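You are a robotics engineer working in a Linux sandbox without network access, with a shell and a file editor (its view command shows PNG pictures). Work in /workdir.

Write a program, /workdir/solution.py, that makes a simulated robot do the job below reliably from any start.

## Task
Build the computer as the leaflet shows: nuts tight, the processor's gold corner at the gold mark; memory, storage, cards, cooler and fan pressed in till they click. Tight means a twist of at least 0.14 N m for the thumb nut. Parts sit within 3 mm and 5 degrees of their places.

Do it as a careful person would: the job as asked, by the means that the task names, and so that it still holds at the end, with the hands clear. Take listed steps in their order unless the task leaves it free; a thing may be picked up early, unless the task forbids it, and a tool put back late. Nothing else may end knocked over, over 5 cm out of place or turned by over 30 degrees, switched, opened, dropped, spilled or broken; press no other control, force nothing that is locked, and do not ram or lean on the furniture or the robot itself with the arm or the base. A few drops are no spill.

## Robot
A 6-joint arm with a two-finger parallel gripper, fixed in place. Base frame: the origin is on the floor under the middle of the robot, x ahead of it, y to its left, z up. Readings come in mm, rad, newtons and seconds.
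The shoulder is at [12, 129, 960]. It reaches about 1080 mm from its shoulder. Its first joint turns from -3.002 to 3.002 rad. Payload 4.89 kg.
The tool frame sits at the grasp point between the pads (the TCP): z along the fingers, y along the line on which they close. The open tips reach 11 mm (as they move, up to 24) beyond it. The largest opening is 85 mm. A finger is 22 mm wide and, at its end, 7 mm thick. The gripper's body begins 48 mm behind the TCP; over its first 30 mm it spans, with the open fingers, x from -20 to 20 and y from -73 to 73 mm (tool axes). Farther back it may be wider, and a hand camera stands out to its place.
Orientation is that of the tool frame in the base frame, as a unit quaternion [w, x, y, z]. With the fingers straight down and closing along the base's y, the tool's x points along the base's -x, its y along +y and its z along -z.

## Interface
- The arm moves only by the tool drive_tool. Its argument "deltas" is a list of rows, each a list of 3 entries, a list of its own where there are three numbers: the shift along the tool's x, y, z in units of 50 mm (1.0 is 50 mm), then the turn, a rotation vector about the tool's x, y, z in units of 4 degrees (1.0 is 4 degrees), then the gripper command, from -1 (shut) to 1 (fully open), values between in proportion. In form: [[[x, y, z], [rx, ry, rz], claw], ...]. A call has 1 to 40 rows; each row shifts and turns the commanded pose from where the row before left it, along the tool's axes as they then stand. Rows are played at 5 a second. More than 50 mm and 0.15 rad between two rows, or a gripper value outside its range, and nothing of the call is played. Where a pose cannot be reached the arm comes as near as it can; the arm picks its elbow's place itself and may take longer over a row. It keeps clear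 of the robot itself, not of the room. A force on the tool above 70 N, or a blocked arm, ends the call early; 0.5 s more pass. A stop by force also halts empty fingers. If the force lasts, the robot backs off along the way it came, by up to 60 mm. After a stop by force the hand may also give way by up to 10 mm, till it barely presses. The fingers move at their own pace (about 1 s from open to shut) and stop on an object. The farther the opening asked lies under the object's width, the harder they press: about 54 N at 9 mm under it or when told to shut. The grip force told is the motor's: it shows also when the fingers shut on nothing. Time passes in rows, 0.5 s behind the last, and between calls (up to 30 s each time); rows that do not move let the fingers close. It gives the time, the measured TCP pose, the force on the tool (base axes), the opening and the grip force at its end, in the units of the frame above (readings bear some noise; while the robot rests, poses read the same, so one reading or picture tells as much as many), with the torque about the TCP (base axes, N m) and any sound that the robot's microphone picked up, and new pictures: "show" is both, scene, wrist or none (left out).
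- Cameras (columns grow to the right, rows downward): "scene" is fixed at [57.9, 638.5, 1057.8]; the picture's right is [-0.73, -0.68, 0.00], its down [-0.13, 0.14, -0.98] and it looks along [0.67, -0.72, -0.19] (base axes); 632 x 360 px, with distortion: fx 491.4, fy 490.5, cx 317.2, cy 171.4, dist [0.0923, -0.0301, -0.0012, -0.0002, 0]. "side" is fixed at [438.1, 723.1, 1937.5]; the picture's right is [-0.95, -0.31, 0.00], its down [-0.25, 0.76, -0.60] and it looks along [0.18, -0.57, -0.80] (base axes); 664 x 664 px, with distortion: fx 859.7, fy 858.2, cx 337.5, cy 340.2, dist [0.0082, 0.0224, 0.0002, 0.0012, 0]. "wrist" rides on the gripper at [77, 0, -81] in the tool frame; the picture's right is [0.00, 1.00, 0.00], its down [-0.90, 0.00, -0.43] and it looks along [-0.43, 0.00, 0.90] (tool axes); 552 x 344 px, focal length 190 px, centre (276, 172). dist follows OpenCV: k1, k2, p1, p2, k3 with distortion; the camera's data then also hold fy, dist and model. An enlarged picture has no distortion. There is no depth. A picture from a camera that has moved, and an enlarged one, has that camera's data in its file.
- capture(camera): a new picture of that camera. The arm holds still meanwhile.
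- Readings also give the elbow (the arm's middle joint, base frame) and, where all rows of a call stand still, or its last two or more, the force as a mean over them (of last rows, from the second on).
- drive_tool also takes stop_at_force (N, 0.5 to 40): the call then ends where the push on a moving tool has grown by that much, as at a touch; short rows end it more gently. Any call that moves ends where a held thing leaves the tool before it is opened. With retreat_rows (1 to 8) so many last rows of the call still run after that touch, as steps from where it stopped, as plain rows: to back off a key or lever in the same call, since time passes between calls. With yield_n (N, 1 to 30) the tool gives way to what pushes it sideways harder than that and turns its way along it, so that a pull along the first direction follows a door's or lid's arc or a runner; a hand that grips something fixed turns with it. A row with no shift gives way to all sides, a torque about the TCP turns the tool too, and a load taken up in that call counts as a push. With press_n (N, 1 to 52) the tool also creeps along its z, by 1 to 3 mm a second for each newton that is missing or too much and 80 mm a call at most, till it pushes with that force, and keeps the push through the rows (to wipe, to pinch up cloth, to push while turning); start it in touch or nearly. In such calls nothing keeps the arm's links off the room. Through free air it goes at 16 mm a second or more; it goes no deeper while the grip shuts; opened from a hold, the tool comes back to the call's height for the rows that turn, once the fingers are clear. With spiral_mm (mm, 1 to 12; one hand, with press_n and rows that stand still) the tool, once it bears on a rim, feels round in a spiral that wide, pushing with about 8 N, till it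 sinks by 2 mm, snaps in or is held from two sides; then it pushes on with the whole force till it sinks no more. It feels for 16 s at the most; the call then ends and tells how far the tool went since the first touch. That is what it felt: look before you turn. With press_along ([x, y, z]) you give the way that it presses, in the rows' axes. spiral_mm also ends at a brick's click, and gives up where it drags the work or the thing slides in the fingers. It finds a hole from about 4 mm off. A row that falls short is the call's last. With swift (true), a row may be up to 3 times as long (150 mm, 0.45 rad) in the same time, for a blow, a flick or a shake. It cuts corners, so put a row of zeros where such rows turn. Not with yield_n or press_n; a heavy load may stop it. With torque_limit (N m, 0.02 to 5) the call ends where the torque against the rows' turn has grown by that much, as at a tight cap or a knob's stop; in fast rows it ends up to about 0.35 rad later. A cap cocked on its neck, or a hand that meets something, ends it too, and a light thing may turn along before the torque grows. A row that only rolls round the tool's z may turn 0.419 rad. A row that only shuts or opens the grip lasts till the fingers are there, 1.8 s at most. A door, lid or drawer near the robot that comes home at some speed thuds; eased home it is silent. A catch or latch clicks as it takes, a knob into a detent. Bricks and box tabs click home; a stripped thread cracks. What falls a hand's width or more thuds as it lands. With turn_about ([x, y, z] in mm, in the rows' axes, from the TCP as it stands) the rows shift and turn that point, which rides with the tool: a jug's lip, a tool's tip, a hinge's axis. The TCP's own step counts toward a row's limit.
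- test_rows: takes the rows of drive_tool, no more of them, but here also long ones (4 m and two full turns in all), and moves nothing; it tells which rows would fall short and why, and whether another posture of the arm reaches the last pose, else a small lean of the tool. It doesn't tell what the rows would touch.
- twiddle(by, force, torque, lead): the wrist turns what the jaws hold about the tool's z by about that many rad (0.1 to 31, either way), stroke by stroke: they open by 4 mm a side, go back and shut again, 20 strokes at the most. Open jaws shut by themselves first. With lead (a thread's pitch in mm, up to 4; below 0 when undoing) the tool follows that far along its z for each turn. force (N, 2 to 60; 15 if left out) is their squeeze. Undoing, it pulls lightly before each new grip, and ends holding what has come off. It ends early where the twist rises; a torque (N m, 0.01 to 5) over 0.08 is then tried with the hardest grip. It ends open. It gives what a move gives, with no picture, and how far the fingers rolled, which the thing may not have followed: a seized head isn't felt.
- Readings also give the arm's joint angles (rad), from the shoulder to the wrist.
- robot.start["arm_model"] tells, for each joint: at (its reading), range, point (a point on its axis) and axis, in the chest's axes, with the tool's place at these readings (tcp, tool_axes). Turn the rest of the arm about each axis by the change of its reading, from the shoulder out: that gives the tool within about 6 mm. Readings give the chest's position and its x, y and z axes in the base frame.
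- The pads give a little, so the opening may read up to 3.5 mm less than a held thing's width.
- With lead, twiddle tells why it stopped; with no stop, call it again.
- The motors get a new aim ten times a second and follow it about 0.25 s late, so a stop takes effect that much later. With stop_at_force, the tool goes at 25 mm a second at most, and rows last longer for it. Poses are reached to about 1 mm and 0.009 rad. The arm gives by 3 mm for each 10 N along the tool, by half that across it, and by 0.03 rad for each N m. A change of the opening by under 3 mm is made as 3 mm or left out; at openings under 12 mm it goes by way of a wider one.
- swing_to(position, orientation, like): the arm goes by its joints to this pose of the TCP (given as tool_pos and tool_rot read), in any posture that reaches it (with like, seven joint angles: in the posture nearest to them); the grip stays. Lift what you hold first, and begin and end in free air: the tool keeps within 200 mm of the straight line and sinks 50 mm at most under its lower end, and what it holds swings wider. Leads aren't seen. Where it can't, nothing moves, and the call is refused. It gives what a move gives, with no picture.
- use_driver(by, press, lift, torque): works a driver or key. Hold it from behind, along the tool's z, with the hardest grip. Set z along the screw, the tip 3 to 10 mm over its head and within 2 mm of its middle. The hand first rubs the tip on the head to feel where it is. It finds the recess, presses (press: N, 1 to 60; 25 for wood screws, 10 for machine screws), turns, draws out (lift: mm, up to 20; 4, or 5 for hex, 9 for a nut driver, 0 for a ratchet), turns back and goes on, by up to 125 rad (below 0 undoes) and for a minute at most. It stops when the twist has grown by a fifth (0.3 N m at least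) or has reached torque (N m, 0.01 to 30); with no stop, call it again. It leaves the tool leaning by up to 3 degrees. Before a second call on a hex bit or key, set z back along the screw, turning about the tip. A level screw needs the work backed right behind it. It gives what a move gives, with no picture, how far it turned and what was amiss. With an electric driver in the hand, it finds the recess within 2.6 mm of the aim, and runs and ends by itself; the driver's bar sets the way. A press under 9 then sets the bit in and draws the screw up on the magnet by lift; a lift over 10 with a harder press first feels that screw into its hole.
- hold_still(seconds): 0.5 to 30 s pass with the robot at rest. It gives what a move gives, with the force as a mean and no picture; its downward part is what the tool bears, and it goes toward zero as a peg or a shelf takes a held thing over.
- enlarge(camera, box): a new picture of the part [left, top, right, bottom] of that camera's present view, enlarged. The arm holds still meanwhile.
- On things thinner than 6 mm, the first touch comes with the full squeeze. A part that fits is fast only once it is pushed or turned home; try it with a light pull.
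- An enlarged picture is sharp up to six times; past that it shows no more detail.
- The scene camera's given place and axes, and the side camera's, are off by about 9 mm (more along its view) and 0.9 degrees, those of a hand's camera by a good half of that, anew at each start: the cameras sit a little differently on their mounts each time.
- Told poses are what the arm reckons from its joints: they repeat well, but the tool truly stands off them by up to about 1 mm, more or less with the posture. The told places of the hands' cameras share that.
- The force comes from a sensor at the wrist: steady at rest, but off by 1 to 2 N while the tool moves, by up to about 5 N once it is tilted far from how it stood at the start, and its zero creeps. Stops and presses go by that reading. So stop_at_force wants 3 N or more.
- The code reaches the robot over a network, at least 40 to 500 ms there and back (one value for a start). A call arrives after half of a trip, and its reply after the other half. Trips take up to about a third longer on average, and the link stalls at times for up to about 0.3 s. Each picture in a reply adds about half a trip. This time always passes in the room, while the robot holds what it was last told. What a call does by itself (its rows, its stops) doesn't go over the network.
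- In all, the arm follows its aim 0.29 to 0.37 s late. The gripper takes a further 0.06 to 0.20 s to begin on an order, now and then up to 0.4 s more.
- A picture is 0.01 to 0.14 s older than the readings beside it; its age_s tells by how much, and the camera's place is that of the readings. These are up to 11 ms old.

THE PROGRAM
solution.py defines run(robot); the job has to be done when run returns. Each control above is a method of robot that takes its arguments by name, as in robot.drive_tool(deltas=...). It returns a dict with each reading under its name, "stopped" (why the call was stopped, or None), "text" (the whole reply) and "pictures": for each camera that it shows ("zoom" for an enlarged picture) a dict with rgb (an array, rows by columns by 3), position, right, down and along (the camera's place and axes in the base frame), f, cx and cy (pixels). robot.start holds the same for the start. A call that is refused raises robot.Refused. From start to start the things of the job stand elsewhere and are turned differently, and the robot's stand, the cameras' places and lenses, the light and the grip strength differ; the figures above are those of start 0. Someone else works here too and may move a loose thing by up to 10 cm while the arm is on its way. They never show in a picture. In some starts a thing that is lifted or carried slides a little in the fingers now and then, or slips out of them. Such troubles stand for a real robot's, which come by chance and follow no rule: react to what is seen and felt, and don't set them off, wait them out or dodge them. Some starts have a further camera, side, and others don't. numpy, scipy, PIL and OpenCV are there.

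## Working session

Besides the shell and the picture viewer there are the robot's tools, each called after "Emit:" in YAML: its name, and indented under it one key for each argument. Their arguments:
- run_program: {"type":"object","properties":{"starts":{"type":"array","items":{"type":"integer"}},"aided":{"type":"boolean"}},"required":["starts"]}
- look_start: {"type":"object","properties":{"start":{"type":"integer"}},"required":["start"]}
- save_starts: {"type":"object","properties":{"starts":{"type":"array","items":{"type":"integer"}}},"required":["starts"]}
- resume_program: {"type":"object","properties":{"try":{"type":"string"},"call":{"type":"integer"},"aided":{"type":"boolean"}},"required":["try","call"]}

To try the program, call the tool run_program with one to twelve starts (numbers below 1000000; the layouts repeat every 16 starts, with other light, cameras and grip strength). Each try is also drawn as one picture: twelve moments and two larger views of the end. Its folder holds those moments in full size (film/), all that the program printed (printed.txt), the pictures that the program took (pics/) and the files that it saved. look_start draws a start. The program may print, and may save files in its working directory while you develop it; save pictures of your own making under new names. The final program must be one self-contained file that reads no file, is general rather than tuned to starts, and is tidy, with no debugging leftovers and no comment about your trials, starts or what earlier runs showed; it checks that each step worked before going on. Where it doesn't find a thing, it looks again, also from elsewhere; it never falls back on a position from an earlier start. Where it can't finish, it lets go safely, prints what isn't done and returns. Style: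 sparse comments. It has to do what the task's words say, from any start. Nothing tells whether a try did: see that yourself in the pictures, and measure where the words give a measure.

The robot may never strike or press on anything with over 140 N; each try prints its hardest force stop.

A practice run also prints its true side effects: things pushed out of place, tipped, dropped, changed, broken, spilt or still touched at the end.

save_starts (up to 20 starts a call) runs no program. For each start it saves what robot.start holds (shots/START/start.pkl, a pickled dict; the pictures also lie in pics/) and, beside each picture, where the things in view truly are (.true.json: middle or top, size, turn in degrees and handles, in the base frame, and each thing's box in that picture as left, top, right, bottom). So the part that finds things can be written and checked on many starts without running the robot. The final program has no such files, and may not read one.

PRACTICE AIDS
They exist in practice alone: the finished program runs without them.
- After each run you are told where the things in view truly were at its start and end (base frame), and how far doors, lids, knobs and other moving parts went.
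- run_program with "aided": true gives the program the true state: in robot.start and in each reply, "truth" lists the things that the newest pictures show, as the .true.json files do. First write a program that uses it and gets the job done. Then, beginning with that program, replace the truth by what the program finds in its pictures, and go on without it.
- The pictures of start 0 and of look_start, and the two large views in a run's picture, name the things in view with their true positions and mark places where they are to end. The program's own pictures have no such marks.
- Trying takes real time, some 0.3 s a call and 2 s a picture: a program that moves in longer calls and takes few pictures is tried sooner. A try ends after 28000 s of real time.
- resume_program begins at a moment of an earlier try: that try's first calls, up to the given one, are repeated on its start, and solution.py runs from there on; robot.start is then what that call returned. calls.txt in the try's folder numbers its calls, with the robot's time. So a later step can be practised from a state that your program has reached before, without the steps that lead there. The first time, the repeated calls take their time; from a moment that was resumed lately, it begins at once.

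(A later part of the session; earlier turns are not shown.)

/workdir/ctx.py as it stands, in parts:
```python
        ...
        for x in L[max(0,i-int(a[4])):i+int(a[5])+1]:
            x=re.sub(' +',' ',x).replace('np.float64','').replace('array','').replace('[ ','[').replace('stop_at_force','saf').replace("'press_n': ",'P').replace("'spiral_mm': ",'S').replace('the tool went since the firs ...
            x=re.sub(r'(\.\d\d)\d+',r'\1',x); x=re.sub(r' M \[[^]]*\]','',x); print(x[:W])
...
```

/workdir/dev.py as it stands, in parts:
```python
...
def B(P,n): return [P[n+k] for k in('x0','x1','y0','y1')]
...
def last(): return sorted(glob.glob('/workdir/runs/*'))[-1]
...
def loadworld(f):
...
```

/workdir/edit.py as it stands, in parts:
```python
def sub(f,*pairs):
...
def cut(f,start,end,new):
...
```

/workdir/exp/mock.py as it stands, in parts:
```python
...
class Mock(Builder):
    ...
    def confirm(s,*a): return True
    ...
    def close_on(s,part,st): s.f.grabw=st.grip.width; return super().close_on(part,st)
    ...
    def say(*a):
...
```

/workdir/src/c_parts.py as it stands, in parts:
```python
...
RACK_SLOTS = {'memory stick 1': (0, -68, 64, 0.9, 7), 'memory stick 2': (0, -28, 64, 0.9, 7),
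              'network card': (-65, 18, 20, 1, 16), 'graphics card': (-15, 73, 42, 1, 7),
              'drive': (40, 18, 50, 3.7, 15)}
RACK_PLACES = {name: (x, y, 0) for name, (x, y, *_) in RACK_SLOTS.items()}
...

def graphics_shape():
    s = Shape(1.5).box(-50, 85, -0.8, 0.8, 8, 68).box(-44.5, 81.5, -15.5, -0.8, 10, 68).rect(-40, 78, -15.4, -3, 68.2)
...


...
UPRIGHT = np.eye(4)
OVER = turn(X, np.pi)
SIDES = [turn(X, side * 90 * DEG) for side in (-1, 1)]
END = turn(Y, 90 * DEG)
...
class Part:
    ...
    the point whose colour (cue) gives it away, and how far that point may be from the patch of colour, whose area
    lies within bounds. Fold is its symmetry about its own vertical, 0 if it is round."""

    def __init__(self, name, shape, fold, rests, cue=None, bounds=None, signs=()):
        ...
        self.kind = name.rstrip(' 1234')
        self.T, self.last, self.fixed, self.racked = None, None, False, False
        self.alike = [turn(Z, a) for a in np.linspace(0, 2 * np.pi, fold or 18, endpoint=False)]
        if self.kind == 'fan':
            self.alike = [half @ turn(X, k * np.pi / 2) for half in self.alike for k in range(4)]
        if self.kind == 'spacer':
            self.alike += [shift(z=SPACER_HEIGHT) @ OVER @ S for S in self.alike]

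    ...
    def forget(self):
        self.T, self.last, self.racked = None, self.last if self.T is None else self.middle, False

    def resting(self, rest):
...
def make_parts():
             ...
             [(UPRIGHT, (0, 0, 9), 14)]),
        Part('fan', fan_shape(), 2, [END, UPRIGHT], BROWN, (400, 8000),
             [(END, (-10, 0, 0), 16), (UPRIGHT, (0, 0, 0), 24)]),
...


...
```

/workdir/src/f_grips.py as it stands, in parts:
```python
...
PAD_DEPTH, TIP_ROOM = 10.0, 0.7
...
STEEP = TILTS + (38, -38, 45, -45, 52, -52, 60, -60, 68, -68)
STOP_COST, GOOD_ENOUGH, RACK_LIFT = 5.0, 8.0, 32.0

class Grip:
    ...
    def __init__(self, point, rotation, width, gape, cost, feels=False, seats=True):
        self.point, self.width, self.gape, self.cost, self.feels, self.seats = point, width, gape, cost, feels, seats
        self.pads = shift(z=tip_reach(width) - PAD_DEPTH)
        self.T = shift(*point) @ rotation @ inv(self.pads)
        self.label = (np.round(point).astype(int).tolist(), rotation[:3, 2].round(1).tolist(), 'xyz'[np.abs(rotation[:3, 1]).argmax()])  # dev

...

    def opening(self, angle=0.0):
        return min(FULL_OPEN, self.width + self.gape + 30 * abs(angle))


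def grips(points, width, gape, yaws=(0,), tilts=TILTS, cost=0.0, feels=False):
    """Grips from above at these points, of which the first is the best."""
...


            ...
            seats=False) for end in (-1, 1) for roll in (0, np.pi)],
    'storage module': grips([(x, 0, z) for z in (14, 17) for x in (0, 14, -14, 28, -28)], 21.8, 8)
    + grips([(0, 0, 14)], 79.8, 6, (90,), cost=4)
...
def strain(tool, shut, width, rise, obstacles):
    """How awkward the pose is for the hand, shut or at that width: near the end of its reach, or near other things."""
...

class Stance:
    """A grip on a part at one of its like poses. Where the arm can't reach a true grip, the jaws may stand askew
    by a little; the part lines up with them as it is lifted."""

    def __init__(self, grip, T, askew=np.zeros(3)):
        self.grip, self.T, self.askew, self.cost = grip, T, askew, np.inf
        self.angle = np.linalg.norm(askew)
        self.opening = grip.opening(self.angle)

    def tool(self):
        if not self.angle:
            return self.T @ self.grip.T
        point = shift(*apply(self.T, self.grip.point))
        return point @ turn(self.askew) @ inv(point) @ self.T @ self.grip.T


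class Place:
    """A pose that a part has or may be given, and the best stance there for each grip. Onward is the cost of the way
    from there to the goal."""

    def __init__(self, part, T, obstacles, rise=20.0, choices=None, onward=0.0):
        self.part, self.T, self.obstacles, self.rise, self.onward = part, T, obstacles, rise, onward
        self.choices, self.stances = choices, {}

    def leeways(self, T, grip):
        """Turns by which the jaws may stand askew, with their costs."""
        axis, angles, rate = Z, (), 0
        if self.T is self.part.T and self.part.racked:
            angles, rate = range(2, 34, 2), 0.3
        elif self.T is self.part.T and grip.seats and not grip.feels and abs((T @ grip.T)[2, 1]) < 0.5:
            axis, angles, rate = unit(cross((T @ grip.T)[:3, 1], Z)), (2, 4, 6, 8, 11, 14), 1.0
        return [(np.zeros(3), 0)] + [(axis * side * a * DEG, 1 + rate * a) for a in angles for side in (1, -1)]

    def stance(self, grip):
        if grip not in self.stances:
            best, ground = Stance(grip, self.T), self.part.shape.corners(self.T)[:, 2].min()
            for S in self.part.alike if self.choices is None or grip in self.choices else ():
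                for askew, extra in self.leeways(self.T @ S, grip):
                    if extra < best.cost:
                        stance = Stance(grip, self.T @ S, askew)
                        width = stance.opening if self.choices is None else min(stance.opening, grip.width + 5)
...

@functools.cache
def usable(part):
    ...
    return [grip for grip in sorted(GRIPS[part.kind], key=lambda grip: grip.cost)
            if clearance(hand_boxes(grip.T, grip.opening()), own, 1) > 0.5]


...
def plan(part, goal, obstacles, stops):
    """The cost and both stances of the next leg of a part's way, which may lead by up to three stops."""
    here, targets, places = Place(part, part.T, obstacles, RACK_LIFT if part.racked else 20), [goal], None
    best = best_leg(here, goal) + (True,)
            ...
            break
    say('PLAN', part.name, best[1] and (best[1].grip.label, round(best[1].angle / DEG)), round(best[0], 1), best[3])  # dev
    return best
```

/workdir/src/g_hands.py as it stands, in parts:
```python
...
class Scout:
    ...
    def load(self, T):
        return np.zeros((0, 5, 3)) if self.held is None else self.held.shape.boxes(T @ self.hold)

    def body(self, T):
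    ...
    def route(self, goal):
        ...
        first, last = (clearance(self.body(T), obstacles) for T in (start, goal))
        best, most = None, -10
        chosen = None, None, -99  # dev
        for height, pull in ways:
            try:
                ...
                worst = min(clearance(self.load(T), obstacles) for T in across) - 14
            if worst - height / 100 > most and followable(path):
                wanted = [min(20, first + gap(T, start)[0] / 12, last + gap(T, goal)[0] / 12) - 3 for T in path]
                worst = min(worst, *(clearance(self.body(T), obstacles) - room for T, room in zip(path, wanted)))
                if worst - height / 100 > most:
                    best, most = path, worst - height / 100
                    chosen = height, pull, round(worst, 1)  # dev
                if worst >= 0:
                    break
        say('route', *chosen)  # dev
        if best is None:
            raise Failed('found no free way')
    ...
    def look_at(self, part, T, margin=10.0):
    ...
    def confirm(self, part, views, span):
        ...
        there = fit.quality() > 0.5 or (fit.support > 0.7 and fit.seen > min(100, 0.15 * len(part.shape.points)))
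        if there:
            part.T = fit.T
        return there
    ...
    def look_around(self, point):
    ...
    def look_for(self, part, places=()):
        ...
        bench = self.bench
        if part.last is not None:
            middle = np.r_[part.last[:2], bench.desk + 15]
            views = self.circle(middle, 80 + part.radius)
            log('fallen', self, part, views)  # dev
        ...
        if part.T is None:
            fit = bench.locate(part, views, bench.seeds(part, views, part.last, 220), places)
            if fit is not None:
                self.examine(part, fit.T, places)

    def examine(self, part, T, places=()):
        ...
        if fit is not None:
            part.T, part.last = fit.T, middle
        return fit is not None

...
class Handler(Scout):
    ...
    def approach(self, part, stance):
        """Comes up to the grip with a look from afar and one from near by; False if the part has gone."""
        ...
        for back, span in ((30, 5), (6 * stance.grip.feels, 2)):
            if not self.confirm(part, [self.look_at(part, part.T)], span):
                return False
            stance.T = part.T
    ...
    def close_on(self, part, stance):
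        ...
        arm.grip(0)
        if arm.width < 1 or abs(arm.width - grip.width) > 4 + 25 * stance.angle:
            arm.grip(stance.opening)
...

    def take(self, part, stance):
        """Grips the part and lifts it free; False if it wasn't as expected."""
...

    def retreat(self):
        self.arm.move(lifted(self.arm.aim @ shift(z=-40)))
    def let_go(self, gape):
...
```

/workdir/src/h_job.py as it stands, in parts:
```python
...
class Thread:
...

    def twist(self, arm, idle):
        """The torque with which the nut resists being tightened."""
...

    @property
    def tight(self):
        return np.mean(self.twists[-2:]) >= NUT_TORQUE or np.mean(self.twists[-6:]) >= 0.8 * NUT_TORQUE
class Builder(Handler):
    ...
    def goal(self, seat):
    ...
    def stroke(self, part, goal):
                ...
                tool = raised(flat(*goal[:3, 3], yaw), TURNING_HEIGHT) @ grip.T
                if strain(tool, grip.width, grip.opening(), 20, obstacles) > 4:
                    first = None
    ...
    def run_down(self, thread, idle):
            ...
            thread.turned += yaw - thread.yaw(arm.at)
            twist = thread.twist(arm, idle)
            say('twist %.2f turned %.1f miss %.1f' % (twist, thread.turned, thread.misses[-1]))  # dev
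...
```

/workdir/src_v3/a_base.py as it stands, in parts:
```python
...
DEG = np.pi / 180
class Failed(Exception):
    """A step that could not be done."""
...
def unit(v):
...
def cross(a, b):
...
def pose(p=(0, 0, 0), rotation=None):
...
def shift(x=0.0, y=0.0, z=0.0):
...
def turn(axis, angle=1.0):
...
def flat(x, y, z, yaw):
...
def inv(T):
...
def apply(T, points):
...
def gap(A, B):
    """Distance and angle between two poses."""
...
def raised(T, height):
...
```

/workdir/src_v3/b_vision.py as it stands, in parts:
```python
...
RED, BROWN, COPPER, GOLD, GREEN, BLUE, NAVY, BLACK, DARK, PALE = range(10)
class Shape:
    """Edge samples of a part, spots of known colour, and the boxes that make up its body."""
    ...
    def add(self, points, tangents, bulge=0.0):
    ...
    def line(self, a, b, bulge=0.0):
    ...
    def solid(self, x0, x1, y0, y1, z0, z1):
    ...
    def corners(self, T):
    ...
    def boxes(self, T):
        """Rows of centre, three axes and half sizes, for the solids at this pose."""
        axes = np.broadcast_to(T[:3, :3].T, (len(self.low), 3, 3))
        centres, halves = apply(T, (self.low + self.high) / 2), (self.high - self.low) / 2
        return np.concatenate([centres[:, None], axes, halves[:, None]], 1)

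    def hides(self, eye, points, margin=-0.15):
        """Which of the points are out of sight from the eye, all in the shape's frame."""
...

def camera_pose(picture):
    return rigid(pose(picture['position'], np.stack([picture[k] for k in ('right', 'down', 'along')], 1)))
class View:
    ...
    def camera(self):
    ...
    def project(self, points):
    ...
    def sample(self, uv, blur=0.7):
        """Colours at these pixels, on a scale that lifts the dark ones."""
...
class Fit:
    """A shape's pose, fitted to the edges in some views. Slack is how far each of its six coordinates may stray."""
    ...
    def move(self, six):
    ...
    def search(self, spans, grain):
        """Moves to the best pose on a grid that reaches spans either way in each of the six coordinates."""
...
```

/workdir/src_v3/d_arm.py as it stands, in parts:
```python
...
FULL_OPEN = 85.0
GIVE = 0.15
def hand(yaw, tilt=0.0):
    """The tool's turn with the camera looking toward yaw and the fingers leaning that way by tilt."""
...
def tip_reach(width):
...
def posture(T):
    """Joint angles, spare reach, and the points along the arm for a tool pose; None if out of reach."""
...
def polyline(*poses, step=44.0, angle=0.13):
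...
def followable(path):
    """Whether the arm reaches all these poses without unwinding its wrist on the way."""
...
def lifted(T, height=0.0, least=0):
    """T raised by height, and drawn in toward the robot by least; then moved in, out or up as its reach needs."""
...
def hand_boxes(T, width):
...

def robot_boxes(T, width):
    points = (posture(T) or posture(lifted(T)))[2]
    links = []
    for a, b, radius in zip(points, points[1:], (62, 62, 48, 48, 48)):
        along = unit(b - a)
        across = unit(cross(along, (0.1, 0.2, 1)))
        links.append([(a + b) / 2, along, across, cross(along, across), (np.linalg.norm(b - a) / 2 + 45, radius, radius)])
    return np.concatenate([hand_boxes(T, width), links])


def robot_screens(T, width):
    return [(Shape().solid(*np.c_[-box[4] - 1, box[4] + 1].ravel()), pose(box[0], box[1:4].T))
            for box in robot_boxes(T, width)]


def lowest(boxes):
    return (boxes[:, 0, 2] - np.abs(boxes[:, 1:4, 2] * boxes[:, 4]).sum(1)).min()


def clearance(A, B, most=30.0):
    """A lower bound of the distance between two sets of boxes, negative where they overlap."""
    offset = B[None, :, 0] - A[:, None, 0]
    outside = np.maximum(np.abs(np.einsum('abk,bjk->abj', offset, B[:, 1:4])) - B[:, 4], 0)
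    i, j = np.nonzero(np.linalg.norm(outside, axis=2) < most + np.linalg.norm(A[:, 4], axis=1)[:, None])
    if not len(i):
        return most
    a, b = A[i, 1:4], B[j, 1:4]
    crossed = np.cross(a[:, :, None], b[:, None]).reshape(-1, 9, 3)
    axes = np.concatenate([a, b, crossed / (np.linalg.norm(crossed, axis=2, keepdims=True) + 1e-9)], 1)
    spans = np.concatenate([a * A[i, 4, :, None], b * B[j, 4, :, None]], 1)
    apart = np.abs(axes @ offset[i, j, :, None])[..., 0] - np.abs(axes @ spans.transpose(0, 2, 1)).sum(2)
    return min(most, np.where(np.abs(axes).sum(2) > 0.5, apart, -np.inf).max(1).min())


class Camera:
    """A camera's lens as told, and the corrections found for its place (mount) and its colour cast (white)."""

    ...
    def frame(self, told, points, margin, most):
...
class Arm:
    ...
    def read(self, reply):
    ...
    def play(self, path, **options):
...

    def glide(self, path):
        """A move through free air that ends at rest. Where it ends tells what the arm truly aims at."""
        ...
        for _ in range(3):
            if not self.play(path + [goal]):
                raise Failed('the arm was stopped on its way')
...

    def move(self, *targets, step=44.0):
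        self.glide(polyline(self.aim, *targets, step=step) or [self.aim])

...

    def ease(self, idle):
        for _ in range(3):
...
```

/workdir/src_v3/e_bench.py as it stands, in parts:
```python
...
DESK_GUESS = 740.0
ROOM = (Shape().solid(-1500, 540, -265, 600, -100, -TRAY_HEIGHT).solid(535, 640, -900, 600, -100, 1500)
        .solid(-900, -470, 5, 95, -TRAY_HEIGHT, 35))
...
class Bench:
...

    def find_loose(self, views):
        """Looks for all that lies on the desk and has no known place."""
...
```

View /tmp/s.png

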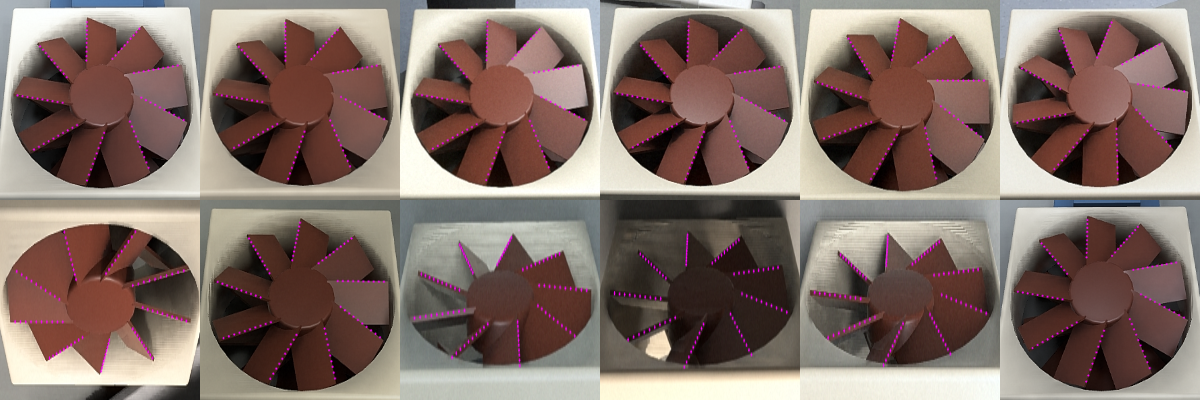

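```bash
cd /workdir && python3 - <<'E'
from dev import *
def lines(x=-11,w=6.5,ph=-10*DEG,r0=15,r1=34):
    a=ph+np.arange(9)[:,None]*2*np.pi/9; r=np.linspace(r0,r1,10)
    u=np.stack([0*a,-np.cos(a),np.sin(a)],-1); t=np.stack([0*a,np.sin(a),np.cos(a)],-1)
    P=x*X+r[None,:,None]*u+w*t
    return P.reshape(-1,3),np.broadcast_to(u,P.shape).reshape(-1,3)
def score(v,T,P,U,b=1.2):
    uv=v.project(apply(T,P)); al=unit(v.project(apply(T,P+U*.2))-uv); n=al[:,::-1]*(b,-b)
    s=np.linalg.norm(v.sample(uv+n,b)-v.sample(uv-n,b),axis=1); return (s/(s+15)).mean()
P,U=lines()
for s in (34,36,37,38,39,41,42,43,44,45,47):
    run='runs/022_start%d'%s; out=[]
    for f in sorted(glob.glob(run+'/h*.pkl'),key=lambda f:int(re.findall(r'h(\d+)',f)[-1])):
        d=pickle.load(open(f,'rb'))
        if d['part']!='fan': continue
        b,vs,part=loadworld(f); T=b.arm.at@b.hold; C=b.bench.parts['cooler'].T; rel=inv(C)@T
        if np.linalg.norm(rel[:2,3])>60: continue
        v=vs[0]; eye=apply(inv(T),v.camera[:3,3]); TT=T if eye[0]<0 else T@turn(Z,np.pi)
        sc=[score(v,TT@turn(X,k*np.pi/2),P,U) for k in range(4)]
        out.append('x%+.0f z%+.0f eye%+.0f k%d %.2f'%(rel[0,0],rel[2,2],np.sign(eye[0]),np.argmax(sc),max(sc)))
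    print(s,out[:1],out[-1:],len(out))
E
grep -n -A14 "^TOUCH fan" runs/022_start43/log.txt | head -32 | sed -E 's/ +/ /g; s/np.float64//g; s/ M \[[^]]*\]//; s/ e \[[^]]*\] \[[^]]*\]//' | cut -c1-150
```

```text
34 ['x+1 z+1 eye-1 k2 0.53'] ['x+1 z+1 eye-1 k2 0.53'] 1
36 ['x-1 z+1 eye-1 k0 0.66'] ['x-1 z+1 eye-1 k0 0.66'] 1
37 ['x-1 z+1 eye-1 k1 0.53'] ['x+1 z+1 eye-1 k3 0.17'] 9
38 ['x+1 z+1 eye-1 k0 0.59'] ['x+1 z+1 eye-1 k0 0.59'] 1
39 ['x-1 z+1 eye-1 k0 0.55'] ['x-1 z+1 eye-1 k0 0.55'] 1
41 ['x-1 z+1 eye-1 k0 0.64'] ['x-1 z+1 eye-1 k0 0.64'] 1
42 ['x+1 z+1 eye-1 k0 0.58'] ['x+1 z+1 eye-1 k0 0.58'] 1
43 ['x-1 z+1 eye-1 k2 0.62'] ['x+1 z+1 eye-1 k2 0.38'] 22
44 ['x+1 z+1 eye+1 k3 0.72'] ['x+1 z+1 eye-1 k1 0.53'] 24
45 [] [] 0
47 ['x-1 z+1 eye-1 k1 0.64'] ['x+1 z+1 eye-1 k1 0.55'] 44
1202:TOUCH fan height 33.7
1203- #641 1242.1 n4 at [ 755.3 -171.7 891.5] F [-0.8 1.7 1.3] w 80.0 g 60 {'press_n': 14.9} 
1204- #642 1243.7 n4 at [ 755. -171.1 879.9] F [-0.1 0.8 1.7] w 80.0 g 60 {'press_n': 14.9} 
1205- #643 1245.2 n4 at [ 755.2 -170.9 871.6] F [-0.2 -2.8 3.6] w 80.0 g 60 {'press_n': 14.9} 
1206- #644 1246.6 n3 at [ 755.8 -171.1 868.6] F [-0.4 -1.6 11.6] w 80.0 g 60 {'press_n': 14.9} 
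1207- #645 1247.7 n2 at [ 755.8 -171.1 868.6] F [ 1.8 -2. 13. ] w 80.0 g 60 {'press_n': 14.9} 
1208-REGRIP ([-2, 0, 22], [0.5, 0.0, -0.9], 'y') ([0, 0, 22], [0.0, 0.0, -1.0], 'y')
1209- #646 1249.0 n3 at [ 755.4 -171.1 869. ] F [ 2.3 -1.9 1. ] w 80.0 g 60 {'press_n': 1.9} 
1210- #647 1250.8 n2 at [ 755.4 -171.2 868.9] F [-0.3 0.8 2.4] w 83.5 g 0 
1211- #648 1252.8 n6 at [ 756.2 -166.3 870.3] F [-0.3 0.6 0.7] w 83.5 g 0 
1212- #649 1254.5 n2 at [ 756.1 -166.4 870.7] F [-0.2 0.6 1.1] w 80.0 g 59 
1213- #650 1256.2 n5 at [ 756.2 -166.4 870.7] F [-3.4 2.1 17.4] w 80.0 g 60 {'press_n': 20.7} 
1214- #651 1258.0 n5 at [ 756.2 -166.4 870.7] F [-5.1 1.5 35.2] w 80.0 g 60 {'press_n': 35.7} 
1215- #652 1259.5 n4 at [ 756. -166.4 868.8] F [-6.3 4.6 48.4] w 80.0 g 61 {'press_n': 52.0} 
1216- #653 1260.7 n2 at [ 756.1 -166.6 867. ] F [-5.2 3.2 48.5] w 80.0 g 61 {'press_n': 52.0} 
--
1236:TOUCH fan height 32.6
1237- #666 1276.0 n4 at [ 755.2 -166.8 886.5] F [1.2 2.8 2.2] w 80.0 g 60 {'press_n': 14.7} 
1238- #667 1277.5 n4 at [ 755.4 -166.5 875.9] F [0.3 1. 1.6] w 80.0 g 59 {'press_n': 14.7} 
1239- #668 1279.0 n4 at [ 755.7 -166.6 867. ] F [-0.2 0.9 4.1] w 80.0 g 59 {'press_n': 14.7} 
1240- #669 1280.4 n3 at [ 755.7 -166.7 867. ] F [ 0.4 2.7 12.7] w 80.0 g 59 {'press_n': 14.7} 
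1241- #670 1281.7 n3 at [ 755.7 -166.7 867. ] F [-3.8 2.1 20.3] w 80.0 g 60 {'press_n': 20.7} 
1242- #671 1283.3 n4 at [ 755.7 -166.7 866.9] F [-1.6 2.8 33.4] w 80.0 g 60 {'press_n': 35.7} 
1243- #672 1285.0 n5 at [ 755.6 -166.7 865.2] F [-8.8 3.9 49.3] w 80.0 g 61 {'press_n': 52.0} 
1244- #673 1286.1 n2 at [ 755.5 -166.7 864.9] F [-3.5 2.9 48.9] w 80.0 g 60 {'press_n': 52.0} 
1245- #674 1288.7 n9 at [ 755.1 -166.4 865.2] F [ 6.2 -2.6 0.7] w 80.0 g 60 {'press_n': 1.7} 
1246-RESULT fan caught 0 height -2.2
1247- #675 1290.8 n7 at [ 753. -166.5 908.4] F [-0.5 -1.2 -0.8] w 80.0 g 60 
1248- #676 1292.0 n2 at [ 755.6 -166.2 909.1] F [-0.6 0.3 -0.1] w 80.0 g 60 
1249- #677 1293.1 n2 at [ 755.7 -173.5 919. ] F [-0.2 0.6 -0.1] w 80.0 g 60 
1250- view 678 f 306 
--
```

```bash
cd /workdir && python3 - <<'E'
from dev import *
F=pickle.load(open('/tmp/fans.pkl','rb'))
run='runs/022_start38'
for f in sorted(glob.glob(run+'/h9*.pkl')):
    d=pickle.load(open(f,'rb'))
    if d['part']=='fan':
        T=d['arm']['at']@d['hold']; print(f,T[:3,3].round(),'x',T[:3,0],'z',T[:3,2], 'cooler x',d['parts']['cooler'][0][:3,0])
for i in (3,10): print(F[i][1],F[i][2][:3,3].round(),'x',F[i][2][:3,0],'z',F[i][2][:3,2])
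E
```

```text
runs/022_start38/h971.pkl [795. 312. 802.] x [ 1.   -0.01  0.  ] z [-0. -0.  1.] cooler x [-0.01 -1.    0.  ]
runs/022_start38/h985.pkl [954. -75. 895.] x [-0.01 -1.   -0.  ] z [-0. -0.  1.] cooler x [-0.01 -1.    0.  ]
964 [877. 369. 753.] x [ 0.   -0.01 -1.  ] z [ 0.16 -0.99  0.01]
977 [796. 311. 780.] x [ 1.   -0.02  0.  ] z [-0. -0.  1.]
```

```bash
cd /workdir && grep -h "^follow rack" runs/02[23]_start*/log.txt | awk '{print}' | sed -E 's/ +/ /g' | sort -u | awk 'NR%4==0' | head -14; ls runs/023_start61 | grep -v -E "^(v|h|t|cp|f)[0-9]+" ; python3 - <<'E'
import json
t=json.load(open('/workdir/shots/6/pics/000_side.true.json'))
for x in t['things']: print({k:v for k,v in x.items() if k!='box'})if x['name'] not in('thumb nut','spacer') else 0
E
python3 ctx.py 023 61 "PLAN graphics" 0 16 1 170
```

```text
follow rack [ 0.02 -0.11 0. -0. 0. -0. ] sup 0.87 0.87 306
follow rack [ 0.02 0.73 0. -0. 0. -0. ] sup 0.84 0.67 573
follow rack [ 0.05 -0.03 0. -0. 0. -0. ] sup 0.94 0.95 411
follow rack [ 0.06 0.29 -0. -0. 0. -0. ] sup 0.96 0.96 399
follow rack [ 0.09 -0.05 0. -0. -0. -0. ] sup 0.93 0.93 900
follow rack [ 0.11 0.08 -0. -0. 0. -0. ] sup 0.94 0.94 857
follow rack [ 0.11 0.37 -0. -0. -0. -0. ] sup 0.85 0.84 1887
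follow rack [ 0.12 0.18 0. -0. 0. -0. ] sup 0.83 0.83 1790
follow rack [ 0.13 0.44 -0. -0. -0. -0. ] sup 0.95 0.95 1482
follow rack [ 0.15 0.18 0. -0. 0. -0. ] sup 0.96 0.95 402
follow rack [ 0.16 0.25 0. -0. 0. -0. ] sup 0.95 0.95 398
follow rack [ 0.16 0.76 -0. -0. 0. -0. ] sup 0.94 0.95 399
follow rack [ 0.17 0.37 -0. -0. 0. -0. ] sup 0.93 0.92 874
follow rack [ 0.21 -0.12 0. -0. 0. 0. ] sup 0.82 0.82 2697
calls.txt
film
film.png
log.txt
pics
printed.txt
solution.py
{'name': 'mainboard', 'centre': [937.0, 210.0, 756.0], 'size': [220.0, 210.0, 32.0], 'yaw': -90.0, 'tilt': 0, 'foot_top_z': [740.0, 772.0]}
{'name': 'processor', 'centre': [752.0, 125.0, 754.0], 'size': [38.0, 45.0, 4.0], 'yaw': -90.0, 'tilt': 0, 'foot_top_z': [752.0, 756.0]}
{'name': 'power supply', 'centre': [815.0, -406.0, 781.0], 'size': [40.0, 150.0, 82.0], 'yaw': 11.0, 'tilt': 0, 'foot_top_z': [740.0, 821.0]}
{'name': 'drive', 'centre': [975.0, -455.0, 778.0], 'size': [7.0, 100.0, 70.0], 'yaw': 0.0, 'tilt': 0, 'foot_top_z': [743.0, 813.0]}
{'name': 'storage module', 'centre': [723.0, -532.0, 747.0], 'size': [80.0, 22.0, 14.0], 'yaw': 13.0, 'tilt': 0, 'foot_top_z': [740.0, 754.0]}
{'name': 'memory stick', 'centre': [889.0, -415.0, 761.0], 'size': [6.0, 133.0, 36.0], 'yaw': 0.0, 'tilt': 2, 'foot_top_z': [743.0, 779.0]}
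{'name': 'memory stick', 'centre': [929.0, -415.0, 761.0], 'size': [6.0, 133.0, 36.0], 'yaw': 0.0, 'tilt': 2, 'foot_top_z': [743.0, 779.0]}
{'name': 'cooler', 'centre': [745.0, 275.0, 782.0], 'size': [91.0, 86.0, 106.0], 'yaw': -177.0, 'tilt': 90, 'foot_top_z': [737.0, 827.0]}
PLAN graphics card (([5, -7, 59], [0.7, 0.0, -0.7], 'y'), 18) 12.0 True
 #210 385.4 n15 at [949.1 -380.8 876.4] e [-0.6 -0.3 -1.4] [5 0 -3] F [-0.6 -2. -0.9] w 36.0 g 0 
confirm graphics card [-0.26 -2.15 0.4 0. -0. -0. ] sup 0.82 q 0.68 817
 #212 389.8 n15 at [964.5 -427.1 832.3] e [0.7 -0.8 0.1] [-1 -2 -3] F [-0.8 -1.7 -1.1] w 36.0 g 0 {'saf': 5} 
confirm graphics card [0.61 -0.67 -0.06 0. -0. -0.01] sup 0.73 q 0.63 710
 #214 392.7 n8 at [971.6 -446.9 811. ] e [0.6 0.2 0.1] [-2 -2 6] F [-1.3 -1.7 -2.1] w 36.0 g 0 {'saf': 5} 
 #215 394.6 n2 at [967.1 -447.1 811.5] e [-3.9 -0. 0.6] [0 0 -54] F [1.1 -3. -1. ] w 26.5 g 62 
 #216 396.6 n6 at [966.1 -442.2 816.5] e [-4.9 4.9 -26.4] [0 31 -64] F [18.7 0.5 -39.3] w 23.9 g 62 
 #217 403.2 n28 at [810.2 -68.1 843.8] e [0.4 -0.8 -0. ] [1 2 -1] F [0.1 -1.1 -2.9] w 16.0 g 63 
base mainboard [2.7 -0.1 -0.4 -1.2 4.6 -2. ] sup 0.87 1014
register [-0.7 -0. -0.7 2.2 0.5 -1. ] sup 0.79 1065
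held graphics card [0.2 0.5 1.4 3.2 3.8 6.4] [-4.6 0.7 -7.8 1.3 -58.6 5.2] sup 0.37 0.39 gain 0.04 [116, 388] 
 #220 405.8 n2 at [810. -69.6 843.3] e [0.2 0.7 -0.1] [-4 0 0] F [-0.6 -0.6 -3.4] w 16.0 g 63 
base mainboard [2.5 -0.2 -0.6 -1. 4.2 -2.3] sup 0.88 1039
register [-0.7 -0.2 -0.6 1.9 0.5 -1. ] sup 0.78 1062
held graphics card [-0.1 0.4 1.2 1.4 -4.8 5.3] [3.3 0.7 1.3 6.6 -223.4 -2. ] sup 0.36 0.52 gain 0.10 [116, 383] 
 #223 408.9 n4 at [809.7 -70.6 837.2] e [0. -0.4 5.9] [3 -1 5] F [-3.5 -3.2 10.7] w 16.0 g 62 
--
```

```bash
cd /workdir && cat > /tmp/lean.py <<'E'
from dev import *
off={2:(50,-100),4:(50,50),6:(100,0),9:(0,-100),13:(50,-50)}
for L,(dx,dy) in off.items():
    rack=flat(821.9+dx,-56+dy,750,-90*DEG)@shift(360,34,-7)
    for name,top,y,xs,lift in(('graphics card',68,-7.3,(5,-10,-25,-34),9),('drive',69.7,0,(0,-20,-38),17),('network card',58,-1.5,(0,-9),18)):
        T=rack@shift(*RACK_PLACES[name]); row=[]
        for tilt in (0,15,30,45):
            best=None
            for x in xs[::len(xs)-1]:
                for a in range(0,45):
                    ok=False
                    for yaw in (0,180):
                        tool=T@shift(x,y,top)@turn(X,a*DEG)@turn(Y,-tilt*DEG)@hand(yaw*DEG)@shift(z=8-24.5)
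                        ps=[posture(raised(tool,h)) for h in (0,lift)]
                        ok|=all(p is not None and p[1]>=3 and abs(p[0][5])<2.85 for p in ps)
                    if ok: break
                row.append(a)
        print(L,name,'tilt 0/15/30/45 x mid,near:',row)
E
python3 - < /tmp/lean.py
```

```text
2 graphics card tilt 0/15/30/45 x mid,near: [37, 30, 28, 22, 24, 18, 25, 18]
2 drive tilt 0/15/30/45 x mid,near: [33, 25, 23, 17, 16, 10, 14, 6]
2 network card tilt 0/15/30/45 x mid,near: [15, 14, 7, 6, 1, 0, 0, 0]
4 graphics card tilt 0/15/30/45 x mid,near: [16, 12, 10, 7, 6, 4, 4, 1]
4 drive tilt 0/15/30/45 x mid,near: [10, 6, 3, 0, 0, 0, 0, 0]
4 network card tilt 0/15/30/45 x mid,near: [0, 0, 0, 0, 0, 0, 0, 0]
6 graphics card tilt 0/15/30/45 x mid,near: [35, 30, 29, 24, 27, 23, 34, 27]
6 drive tilt 0/15/30/45 x mid,near: [29, 23, 21, 17, 17, 13, 17, 11]
6 network card tilt 0/15/30/45 x mid,near: [15, 14, 10, 9, 6, 5, 4, 3]
9 graphics card tilt 0/15/30/45 x mid,near: [23, 17, 14, 9, 8, 3, 3, 0]
9 drive tilt 0/15/30/45 x mid,near: [20, 14, 10, 4, 1, 0, 0, 0]
9 network card tilt 0/15/30/45 x mid,near: [4, 3, 0, 0, 0, 0, 0, 0]
13 graphics card tilt 0/15/30/45 x mid,near: [28, 22, 21, 16, 16, 12, 16, 10]
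13 drive tilt 0/15/30/45 x mid,near: [23, 18, 15, 10, 9, 4, 4, 0]
13 network card tilt 0/15/30/45 x mid,near: [9, 8, 2, 2, 0, 0, 0, 0]
```

```bash
cd /workdir && rm -rf src_v4 && cp -r src src_v4 && cat edit.py && python3 - <<'E'
from edit import *
# ---- rounded boxes
sub('b_vision.py','''"""Rows of centre, three axes and half sizes, for the solids at this pose."""''','''"""Rows of centre, three axes, half sizes and rounding, for the solids at this pose."""''')
sub('b_vision.py','axes, halves[:, None]], 1)','axes, halves[:, None], 0 * halves[:, None]], 1)')
cut('d_arm.py','def robot_boxes','class Camera:','''def robot_boxes(T, width):
    points = (posture(T) or posture(lifted(T)))[2]
    links = []
    for a, b, radius in zip(points, points[1:], (50, 50, 32, 30, 30)):
        along = unit(b - a)
        across = unit(cross(along, (0.1, 0.2, 1)))
        halves = np.linalg.norm(b - a) / 2 + 30, 11, 11
        links.append([(a + b) / 2, along, across, cross(along, across), halves, (radius,) * 3])
    return np.concatenate([hand_boxes(T, width), links])


def robot_screens(T, width):
    return [(Shape().solid(*np.outer(box[4] + box[5] + 1, (-1, 1)).ravel()), pose(box[0], box[1:4].T))
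            for box in robot_boxes(T, width)]


def lowest(boxes):
    return (boxes[:, 0, 2] - np.abs(boxes[:, 1:4, 2] * boxes[:, 4]).sum(1) - boxes[:, 5, 2]).min()


def clearance(A, B, most=30.0):
    """A lower bound of the distance from the boxes A to the unrounded boxes B, negative where they overlap."""
    offset = B[None, :, 0] - A[:, None, 0]
    outside = np.maximum(np.abs(np.einsum('abk,bjk->abj', offset, B[:, 1:4])) - B[:, 4], 0)
    i, j = np.nonzero(np.linalg.norm(outside, axis=2) < most + np.linalg.norm(A[:, 4] + A[:, 5], axis=1)[:, None])
    if not len(i):
        return most
    a, b = A[i, 1:4], B[j, 1:4]
    crossed = np.cross(a[:, :, None], b[:, None]).reshape(-1, 9, 3)
    axes = np.concatenate([a, b, crossed / (np.linalg.norm(crossed, axis=2, keepdims=True) + 1e-9)], 1)
    spans = np.concatenate([a * A[i, 4, :, None], b * B[j, 4, :, None]], 1)
    apart = np.abs(axes @ offset[i, j, :, None])[..., 0] - np.abs(axes @ spans.transpose(0, 2, 1)).sum(2)
    return min(most, (np.where(np.abs(axes).sum(2) > 0.5, apart, -np.inf).max(1) - A[i, 5, 0]).min())


''')
sub('g_hands.py','np.zeros((0, 5, 3))','np.zeros((0, 6, 3))')
sub('e_bench.py','.solid(535, 640,','.solid(523, 640,')
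# ---- glide with options
sub('d_arm.py','''    def glide(self, path):''','''    def glide(self, path, **options):''')
sub('d_arm.py','if not self.play(path + [goal]):','if not self.play(path + [goal], **options):')
sub('d_arm.py','''    def move(self, *targets, step=44.0):
        self.glide(polyline(self.aim, *targets, step=step) or [self.aim])''','''    def move(self, *targets, step=44.0, **options):
        self.glide(polyline(self.aim, *targets, step=step) or [self.aim], **options)''')
# ---- fan
sub('c_parts.py','''def graphics_shape():''','''def blades_shape():
    """The fan's leading edges, which show where its top is."""
    s = Shape().solid(-9, 9, -39, 39, -39, 39)
    for k in range(9):
        for face in (UPRIGHT, turn(Y, np.pi)):
            s.line(*apply(face @ turn(X, (10 + 40 * k) * DEG), [(-11, -14, 6.5), (-11, -35, 6.5)]))
    return s


def graphics_shape():''')
sub('c_parts.py','''        if self.kind == 'fan':
            self.alike = [half @ turn(X, k * np.pi / 2) for half in self.alike for k in range(4)]
''','')
cut('c_parts.py','        self.T, self.last, self.fixed, self.racked = None','        self.alike = [turn','''        self.T, self.last, self.fixed, self.racked = None, None, False, False
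''')
sub('c_parts.py','''        self.T, self.last, self.racked = None, self.last if self.T is None else self.middle, False
''','''        self.T, self.last, self.racked = None, self.last if self.T is None else self.T, False
''')
sub('c_parts.py','''Fold is its symmetry about its own vertical, 0 if it is round."""''','''Fold is its symmetry about its own vertical, 0 if it is round. Last is its pose when it went
    missing."""''')
sub('c_parts.py',"[END, UPRIGHT], BROWN","[END, UPRIGHT, SIDES[0], OVER], BROWN")
sub('e_bench.py','''    def find_loose(self, views):''','''    def settle(self, part, T, views):
        """Gives the part the fitted pose. The fan's blades tell where its top is up to a half turn, of which the one
        is taken that is nearer to how it lay before."""
        if part.kind == 'fan':
            before = next((B[:3, :3] for B in (part.T, part.last) if B is not None), np.zeros((3, 3)))
            quarters = [T @ turn(X, k * np.pi / 2) for k in range(4)]
            scores = [Fit(blades_shape(), Q, views, others=self.others(part)).search(np.zeros(6), 1).score
                      for Q in quarters]
            T = quarters[np.argmax(np.add(scores, (0.07, 0, 0, 0)))]
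            say('blades', np.round(scores, 2))  # dev
            T = max(T, T @ turn(Y, np.pi), key=lambda Q: (Q[:3, :3] * before).sum() + (Q[2, 2] - Q[2, 0]) / 2)
        part.T = T

    def find_loose(self, views):''')
sub('e_bench.py','''                if fit is not None:
                    part.T = fit.T
''','''                if fit is not None:
                    self.settle(part, fit.T, views)
''')
sub('g_hands.py','''        if there:
            part.T = fit.T''','''        if there:
            self.bench.settle(part, fit.T, views)''')
sub('g_hands.py','''        if part.last is not None:
            middle = np.r_[part.last[:2], bench.desk + 15]
''','''        middle = None if part.last is None else np.r_[apply(part.last, part.shape.middle)[:2], bench.desk + 15]
        if middle is not None:
''')
sub('g_hands.py','bench.seeds(part, views, part.last, 220)','bench.seeds(part, views, middle, 220)')
sub('g_hands.py','''            part.T, part.last = fit.T, middle
''','''            self.bench.settle(part, fit.T, views)
            part.last = part.T
''')
sub('g_hands.py','''            if not self.confirm(part, [self.look_at(part, part.T)], span):
''','''            if not self.confirm(part, [self.look_at(part, part.T)], span) or gap(stance.T, part.T)[1] > 0.5:
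''')
# ---- askew stances
cut('f_grips.py','    def opening(self, angle=0.0):','def grips(','''

''')
sub('f_grips.py','''        self.pads = shift(z=tip_reach(width) - PAD_DEPTH)
''','''        self.pads, self.opening = shift(z=tip_reach(width) - PAD_DEPTH), min(FULL_OPEN, width + gape)
''')
sub('f_grips.py','STOP_COST, GOOD_ENOUGH, RACK_LIFT = 5.0, 8.0, 32.0','''STOP_COST, GOOD_ENOUGH = 5.0, 8.0
PAD_SPOTS = [(side * np.interp(back, (0, 1.7, 5), (6, 9.3, 11)), 0, PAD_DEPTH - back)
             for back in np.arange(0.3, 36, 1.5) for side in (-1, 0, 1)]''')
cut('f_grips.py','class Stance:','@functools.cache','''class Stance:
    """A grip on a part at one of its like poses. Where the arm can't reach a true grip, the jaws may lean by a little;
    the part lines up with them as it is lifted."""

    def __init__(self, grip, T, lean=0.0, shape=None):
        self.grip, self.T, self.lean, self.cost = grip, T, lean, np.inf
        self.offset, self.width = grip.T, grip.width
        if lean:
            axis = unit(cross(grip.T[:3, 1], T[2, :3]))
            self.offset = shift(*grip.point) @ turn(axis, lean) @ shift(*np.negative(grip.point)) @ grip.T
            near, far = shape.crossings(apply(self.offset @ grip.pads, PAD_SPOTS), self.offset[:3, 1])
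            near, far = near[near < far].min(initial=0), far[near < far].max(initial=0)
            self.offset, self.width = self.offset @ shift(y=(near + far) / 2), far - near
        self.opening = min(FULL_OPEN, self.width + grip.gape)

    def tool(self):
        return self.T @ self.offset


class Place:
    """A pose that a part has or may be given, and the best stance there for each grip. Onward is the cost of the way
    from there to the goal."""

    def __init__(self, part, T, obstacles, rise=20.0, choices=None, onward=0.0):
        self.part, self.T, self.obstacles, self.rise, self.onward = part, T, obstacles, rise, onward
        self.choices, self.stances = choices, {}

    def leans(self, T, grip):
        """Angles by which the jaws may lean, with their costs."""
        if self.T is not self.part.T or grip.feels or not grip.seats or abs((T @ grip.T)[2, 1]) > 0.7:
            return [(0, 0)]
        most, rate = (30, 0.5) if self.part.racked else (15, 1.0)
        return [(0, 0)] + [(side * a * DEG, 1 + rate * a) for a in range(2, most, 2) for side in (1, -1)]

    def stance(self, grip):
        if grip not in self.stances:
            best, ground = Stance(grip, self.T), self.part.shape.corners(self.T)[:, 2].min()
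            for S in self.part.alike if self.choices is None or grip in self.choices else ():
                for lean, extra in self.leans(self.T @ S, grip):
                    if extra < best.cost:
                        stance = Stance(grip, self.T @ S, lean, self.part.shape)
                        width = stance.opening if self.choices is None else min(stance.opening, grip.width + 5)
                        tool = raised(stance.tool(), 1.5 * (grip.feels and self.choices is None))
                        if tool[2, 3] > ground - 5:
                            stance.cost = extra + strain(tool, stance.width, width, self.rise, self.obstacles)
                        best = min(best, stance, key=lambda stance: stance.cost)
            self.stances[grip] = best
        return self.stances[grip]


''')
sub('f_grips.py','hand_boxes(grip.T, grip.opening())','hand_boxes(grip.T, grip.opening)')
sub('f_grips.py','RACK_LIFT if part.racked else 20','RACK_SLOTS[part.name][4] + 3 if part.racked else 20')
sub('f_grips.py','round(best[1].angle / DEG)','round(best[1].lean / DEG)')
sub('f_grips.py',"""for z in (14, 17) for x in (0, 14, -14, 28, -28)], 21.8, 8)""","""for z in (14, 17) for x in (0, 14, -14, 26, -26, 34, -34)], 21.8, 8,
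                            tilts=STEEP[:13])""")
cut('b_vision.py','    def hides(self','def camera_pose','''    def crossings(self, starts, rays, margin=0.0):
        """How far along each ray it enters and leaves each solid; it misses those that it would leave first."""
        starts, rays = starts[..., None, :], np.where(np.abs(rays) < 1e-9, 1e-9, rays)[..., None, :]
        a, b = (self.low - margin - starts) / rays, (self.high + margin - starts) / rays
        return np.minimum(a, b).max(2), np.maximum(a, b).min(2)

    def hides(self, eye, points, margin=-0.15):
        """Which of the points are out of sight from the eye, all in the shape's frame."""
        near, far = self.crossings(eye, points - eye, margin)
        return ((near < far) & (near < 1) & (far > 0)).any(1)


''')
import re
for f in ('h_job.py',):
    s=open('src/'+f).read().replace('grip.opening()','grip.opening'); open('src/'+f,'w').write(s)
# ---- taking
sub('g_hands.py',"if arm.width < 1 or abs(arm.width - grip.width) > 4 + 25 * stance.angle:","if not max(1, grip.width - 4) < arm.width < stance.width + 4:")
cut('g_hands.py','    def take(self, part, stance):','    def retreat(self):','''    def draw_out(self, part, stance, idle):
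        """Lifts the held part from its slot in the rack, giving way to the side wherever it binds there."""
        arm, T = self.arm, stance.T
        foot, top = apply(T, (0, 0, 4)), arm.aim[2, 3] + RACK_SLOTS[part.name][4] + 3
        for attempt in range(8):
            couple = arm.moment(foot, idle) @ T[:3, 0]
            say('DRAW couple %.2f' % couple, (arm.force - idle[0]) @ T[:3, :3], arm.moment(foot, idle) @ T[:3, :3], 'rise %.1f' % (arm.at[2, 3] - top), 'w %.1f/%.1f' % (arm.width, stance.width))  # dev
            aside = np.clip(-1500 * GIVE * couple / (stance.grip.point[2] - 4), -2, 2)
            if abs(couple) > 0.15 and attempt < 6:
                arm.line(shift(*aside * T[:3, 1]) @ arm.aim, rest=1)
            elif arm.line(raised(arm.aim, top - arm.aim[2, 3]), step=1.5 if stance.lean else 4, rest=2, stop_at_force=12):
                if arm.force[2] - idle[0][2] > -8:
                    return
                top = arm.aim[2, 3] + 2
        arm.line(raised(arm.aim, stance.tool()[2, 3] - arm.aim[2, 3]), step=2, rest=1, stop_at_force=30)
        self.let_go(stance.opening - stance.grip.width)
        part.T = T
        raise Failed('it is stuck in the rack')

    def take(self, part, stance):
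        """Grips the part and lifts it free; False if it wasn't as expected."""
        arm = self.arm
        near, idle = self.approach(part, stance), (arm.force, arm.torque)
        if not (near and self.close_on(part, stance)):
            self.retreat()
            self.look_around(part.middle)
            return False
        if part.racked:
            self.draw_out(part, stance, idle)
        part.racked, obstacles = False, self.bench.obstacles(part)
        heights = [h for h in (20, 30, 45) if clearance(self.load(raised(arm.at, h)), obstacles) > 2]
        if not arm.line(lifted(arm.aim, min(heights, default=20)), step=10, rest=2):
            raise Failed('it could not be lifted')
        return True

''')
sub('d_arm.py','''    def ease(self, idle):''','''    def moment(self, point, idle):
        """The moment about a point of what loads the tool; idle is the force and the torque read without it."""
        return self.torque - idle[1] + cross(self.at[:3, 3] - point, self.force - idle[0]) / 1000

    def ease(self, idle):''')
cut('h_job.py','    def twist(self, arm, idle):','    @property\n    def tight','')
s=open('src/h_job.py').read().replace('thread.twist(arm, idle)','arm.moment(thread.point, idle)[2]'); open('src/h_job.py','w').write(s)
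# ---- route
cut('g_hands.py','        best, most = None, -10','        for height, pull in ways','''        best, most, least = None, -np.inf, min(first, last, 4) - 2
        chosen = None, None, -99  # dev
''')
cut('g_hands.py','            if worst - height / 100 > most and followable','        say(\'route\'','''            if worst - height / 100 > most and followable(path):
                rooms = np.array([clearance(self.body(T), obstacles) for T in path])
                wanted = [min(20, first + gap(T, start)[0] / 12, last + gap(T, goal)[0] / 12) - 3 for T in path]
                worst = min(worst, *(rooms - wanted))
                if worst - height / 100 > most and (worst > -7 or rooms.min() > least):
                    best, most = path, worst - height / 100
                    chosen = height, pull, round(worst, 1)  # dev
                if worst >= 0:
                    break
''')
E
grep -n "angle\b" src/g_hands.py src/h_job.py exp/mock.py | cut -c1-140 | head
```

```text
def sub(f,*pairs):
    f='/workdir/src/'+f; s=open(f).read()
    for a,b in zip(pairs[::2],pairs[1::2]):
        assert a in s,(f,a); s=s.replace(a,b)
    open(f,'w').write(s)
def cut(f,start,end,new):
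    f='/workdir/src/'+f; s=open(f).read(); a=s.index(start); b=s.index(end,a) if end else len(s); open(f,'w').write(s[:a]+new+s[b:])
src/h_job.py:79:            distance, angle = gap(before, aside @ self.bringing(seen, rise))
src/h_job.py:80:            if distance < 2.5 and angle < 0.025:
src/h_job.py:93:        def tool(place, end, angle=tilt):
src/h_job.py:95:            return self.bringing(goal @ corner @ shift(*place) @ turn(Y, end * angle) @ inv(corner))
src/h_job.py:114:        arm.line(tool((along, across, min(depth + 1, seat.depth - 2)), end, 0), step=1.5, angle=0.02, rest=1)
src/h_job.py:290:        distance, angle = gap(seen, fit.T)
src/h_job.py:292:        if fit.support > 0.5 and distance < 2.2 and angle < 0.06:
exp/mock.py:43:        s.f.tag='take '+part.name; s.f.target=part; s.legs.append((part.name,st.grip.label,round(st.angle/DEG))); return supe
```

```bash
cd /workdir && awk '/def feel_in/,/def reach_for/' src_v3/h_job.py | awk '/def regrip/{s=1} /def press_home/{s=0} !s' ; python3 ctx.py 022 38 "^TOUCH storage" 1 9 2 150;  python3 ctx.py 022 47 "^TOUCH storage" 1 9 1 150
```

```text
    def feel_in(self, seat, goal, idle, doubt):
        """Gets a part that has touched down into its guides; False if it stays on their rim."""
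        arm = self.arm
        if seat.slot:
            self.sink(goal, 14, idle)
            for way in (goal[:3, 0], goal[:3, 1], goal[:3, 0]):
                if self.height(goal) > seat.inside and arm.caught <= self.due:
                    say('SLIDE at %.1f' % self.height(goal))  # dev
                    arm.press(7, idle)
                    self.slide(goal, way, idle)
                    self.sink(goal, 14, idle)
        elif doubt or self.height(goal) > seat.inside:
            arm.push(idle[2] + 11, 8, spiral_mm=3)
        return self.height(goal) < seat.inside

    def press_home(self, idle, caught):
        """Presses harder and harder till more catches than that hold."""
        for force in PRESSES:
            if self.arm.caught <= caught:
                self.arm.press(force, idle)
        self.arm.ease(idle)

    def insert(self, seat, goal):
        """Lowers the held part into its guides, feeling for them if it meets their rim, and presses it home."""
        arm = self.arm
        for attempt in range(4):
            seen = self.line_up(seat, goal)
            idle = arm.force.copy()
            arm.line(self.bringing(seen, -4), step=4, rest=1, stop_at_force=5)
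            say('TOUCH', seat.name, 'height %.1f' % self.height(seen))  # dev
            inside = self.feel_in(seat, seen, idle, seat.depth < 3 and (attempt > 0 or not seat.clicks))
            if seat.clicks and inside and arm.caught <= self.due:
                self.regrip(seen, idle)
                self.press_home(idle, self.due)
            arm.ease(idle)
            say('RESULT', seat.name, 'caught', arm.caught - self.due, 'height %.1f' % self.height(seen))  # dev
            if arm.caught > self.due if seat.clicks else inside:
                return seen
            arm.move(raised(arm.aim, seat.depth + 6 - self.height(seen)), step=8)
        raise Failed('it would not go in')

    def reach_for(self, stance):
 #413 1068.0 n4 at [887. -28.6 784.7] e [-0.7 0.5 4.8] [-3 -1 -3] F [-0.2 0.5 -0.1] w 80.2 g 50 {'saf': 5} stopped in row 4: touch
TOUCH storage module height 0.8
REGRIP ([0, 0, 14], [0.0, 0.3, -1.0], 'x') ([0, 0, 14], [0.0, 0.0, -1.0], 'x')
 #414 1069.4 n2 at [887. -28.6 784.8] e [-0.7 0.5 0.1] [-2 0 -3] F [0. 0.5 -0.4] w 84.0 g 0 
 #415 1070.8 n3 at [885. -28.1 784.4] e [-0.7 0.2 -0.7] [-8 0 -3] F [0.3 0.1 0.3] w 84.0 g 0 
 #416 1072.9 n2 at [885. -28.1 784.7] e [0. 0. 0.3] [2 0 0] F [0.5 0.2 0.8] w 80.2 g 49 
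 #417 1074.7 n5 at [885.2 -28.2 784.5] e [0.2 -0.1 0.1] [2 -4 2] F [-3.4 -0.1 16.2] w 80.2 g 50 {P20.3} 
 #418 1076.5 n5 at [885.1 -28.2 784.4] e [0.4 0. -0.1] [2 -6 0] F [-9. -0.4 35.2] w 80.2 g 50 {P35.3} 
 #419 1078.0 n4 at [885.3 -28.4 782.1] e [1.6 -0.1 -2.3] [2 -2 0] F [-10.2 1. 48.4] w 80.2 g 51 {P52.0} heard: snap
 #420 1080.6 n9 at [885.3 -28.4 782.2] e [1.6 -0.1 0.1] [0 0 0] F [9.5 -1.9 0.5] w 80.2 g 50 {P1.3} 
RESULT storage module caught 1 height -1.7
--
 #327 799.4 n4 at [690.4 -66.4 798.9] e [-0.1 0.1 7.8] [1 1 -1] F [0.7 0.1 0. ] w 22.1 g 58 {'saf': 5} stopped in row 3: touch
TOUCH storage module height 3.8
 #328 806.0 n8 at [690. -65.3 797.3] e [-0.4 1.2 -1.6] [-20 -7 2] F [0.3 0.1 6. ] w 22.1 g 58 {P9.6, S3} went: [-0.3, 0.9, -1.1] | heard: snap | stopp
 #329 807.4 n3 at [690. -65.3 797.3] e [0. -0. 0.] [0 0 0] F [0.1 0. 0.2] w 22.1 g 57 {P1.0} 
RESULT storage module caught 1 height 2.4
 #330 808.8 n2 at [690.1 -65.3 796.1] e [0.1 0. -1.2] [0 0 0] F [0.6 -0.5 -0.2] w 26.9 g 0 
 #331 810.0 n2 at [689.3 -64.2 835.9] e [0.1 0.3 -1.4] [0 0 0] F [0.2 0. -0.2] w 26.9 g 0 
base mainboard [0.4 -0.4 -0.3 -1.1 0.3 3.3] sup 0.96 1043
register [1.2 -1.6 3.1 -8.6 -1.2 0.5] sup 0.90 1788
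INSPECT storage module [0.2 -1. -0.7 -3.9 -3.8 -0.5] sup 0.97 q 0.95 [450, 391]
START processor
--
```

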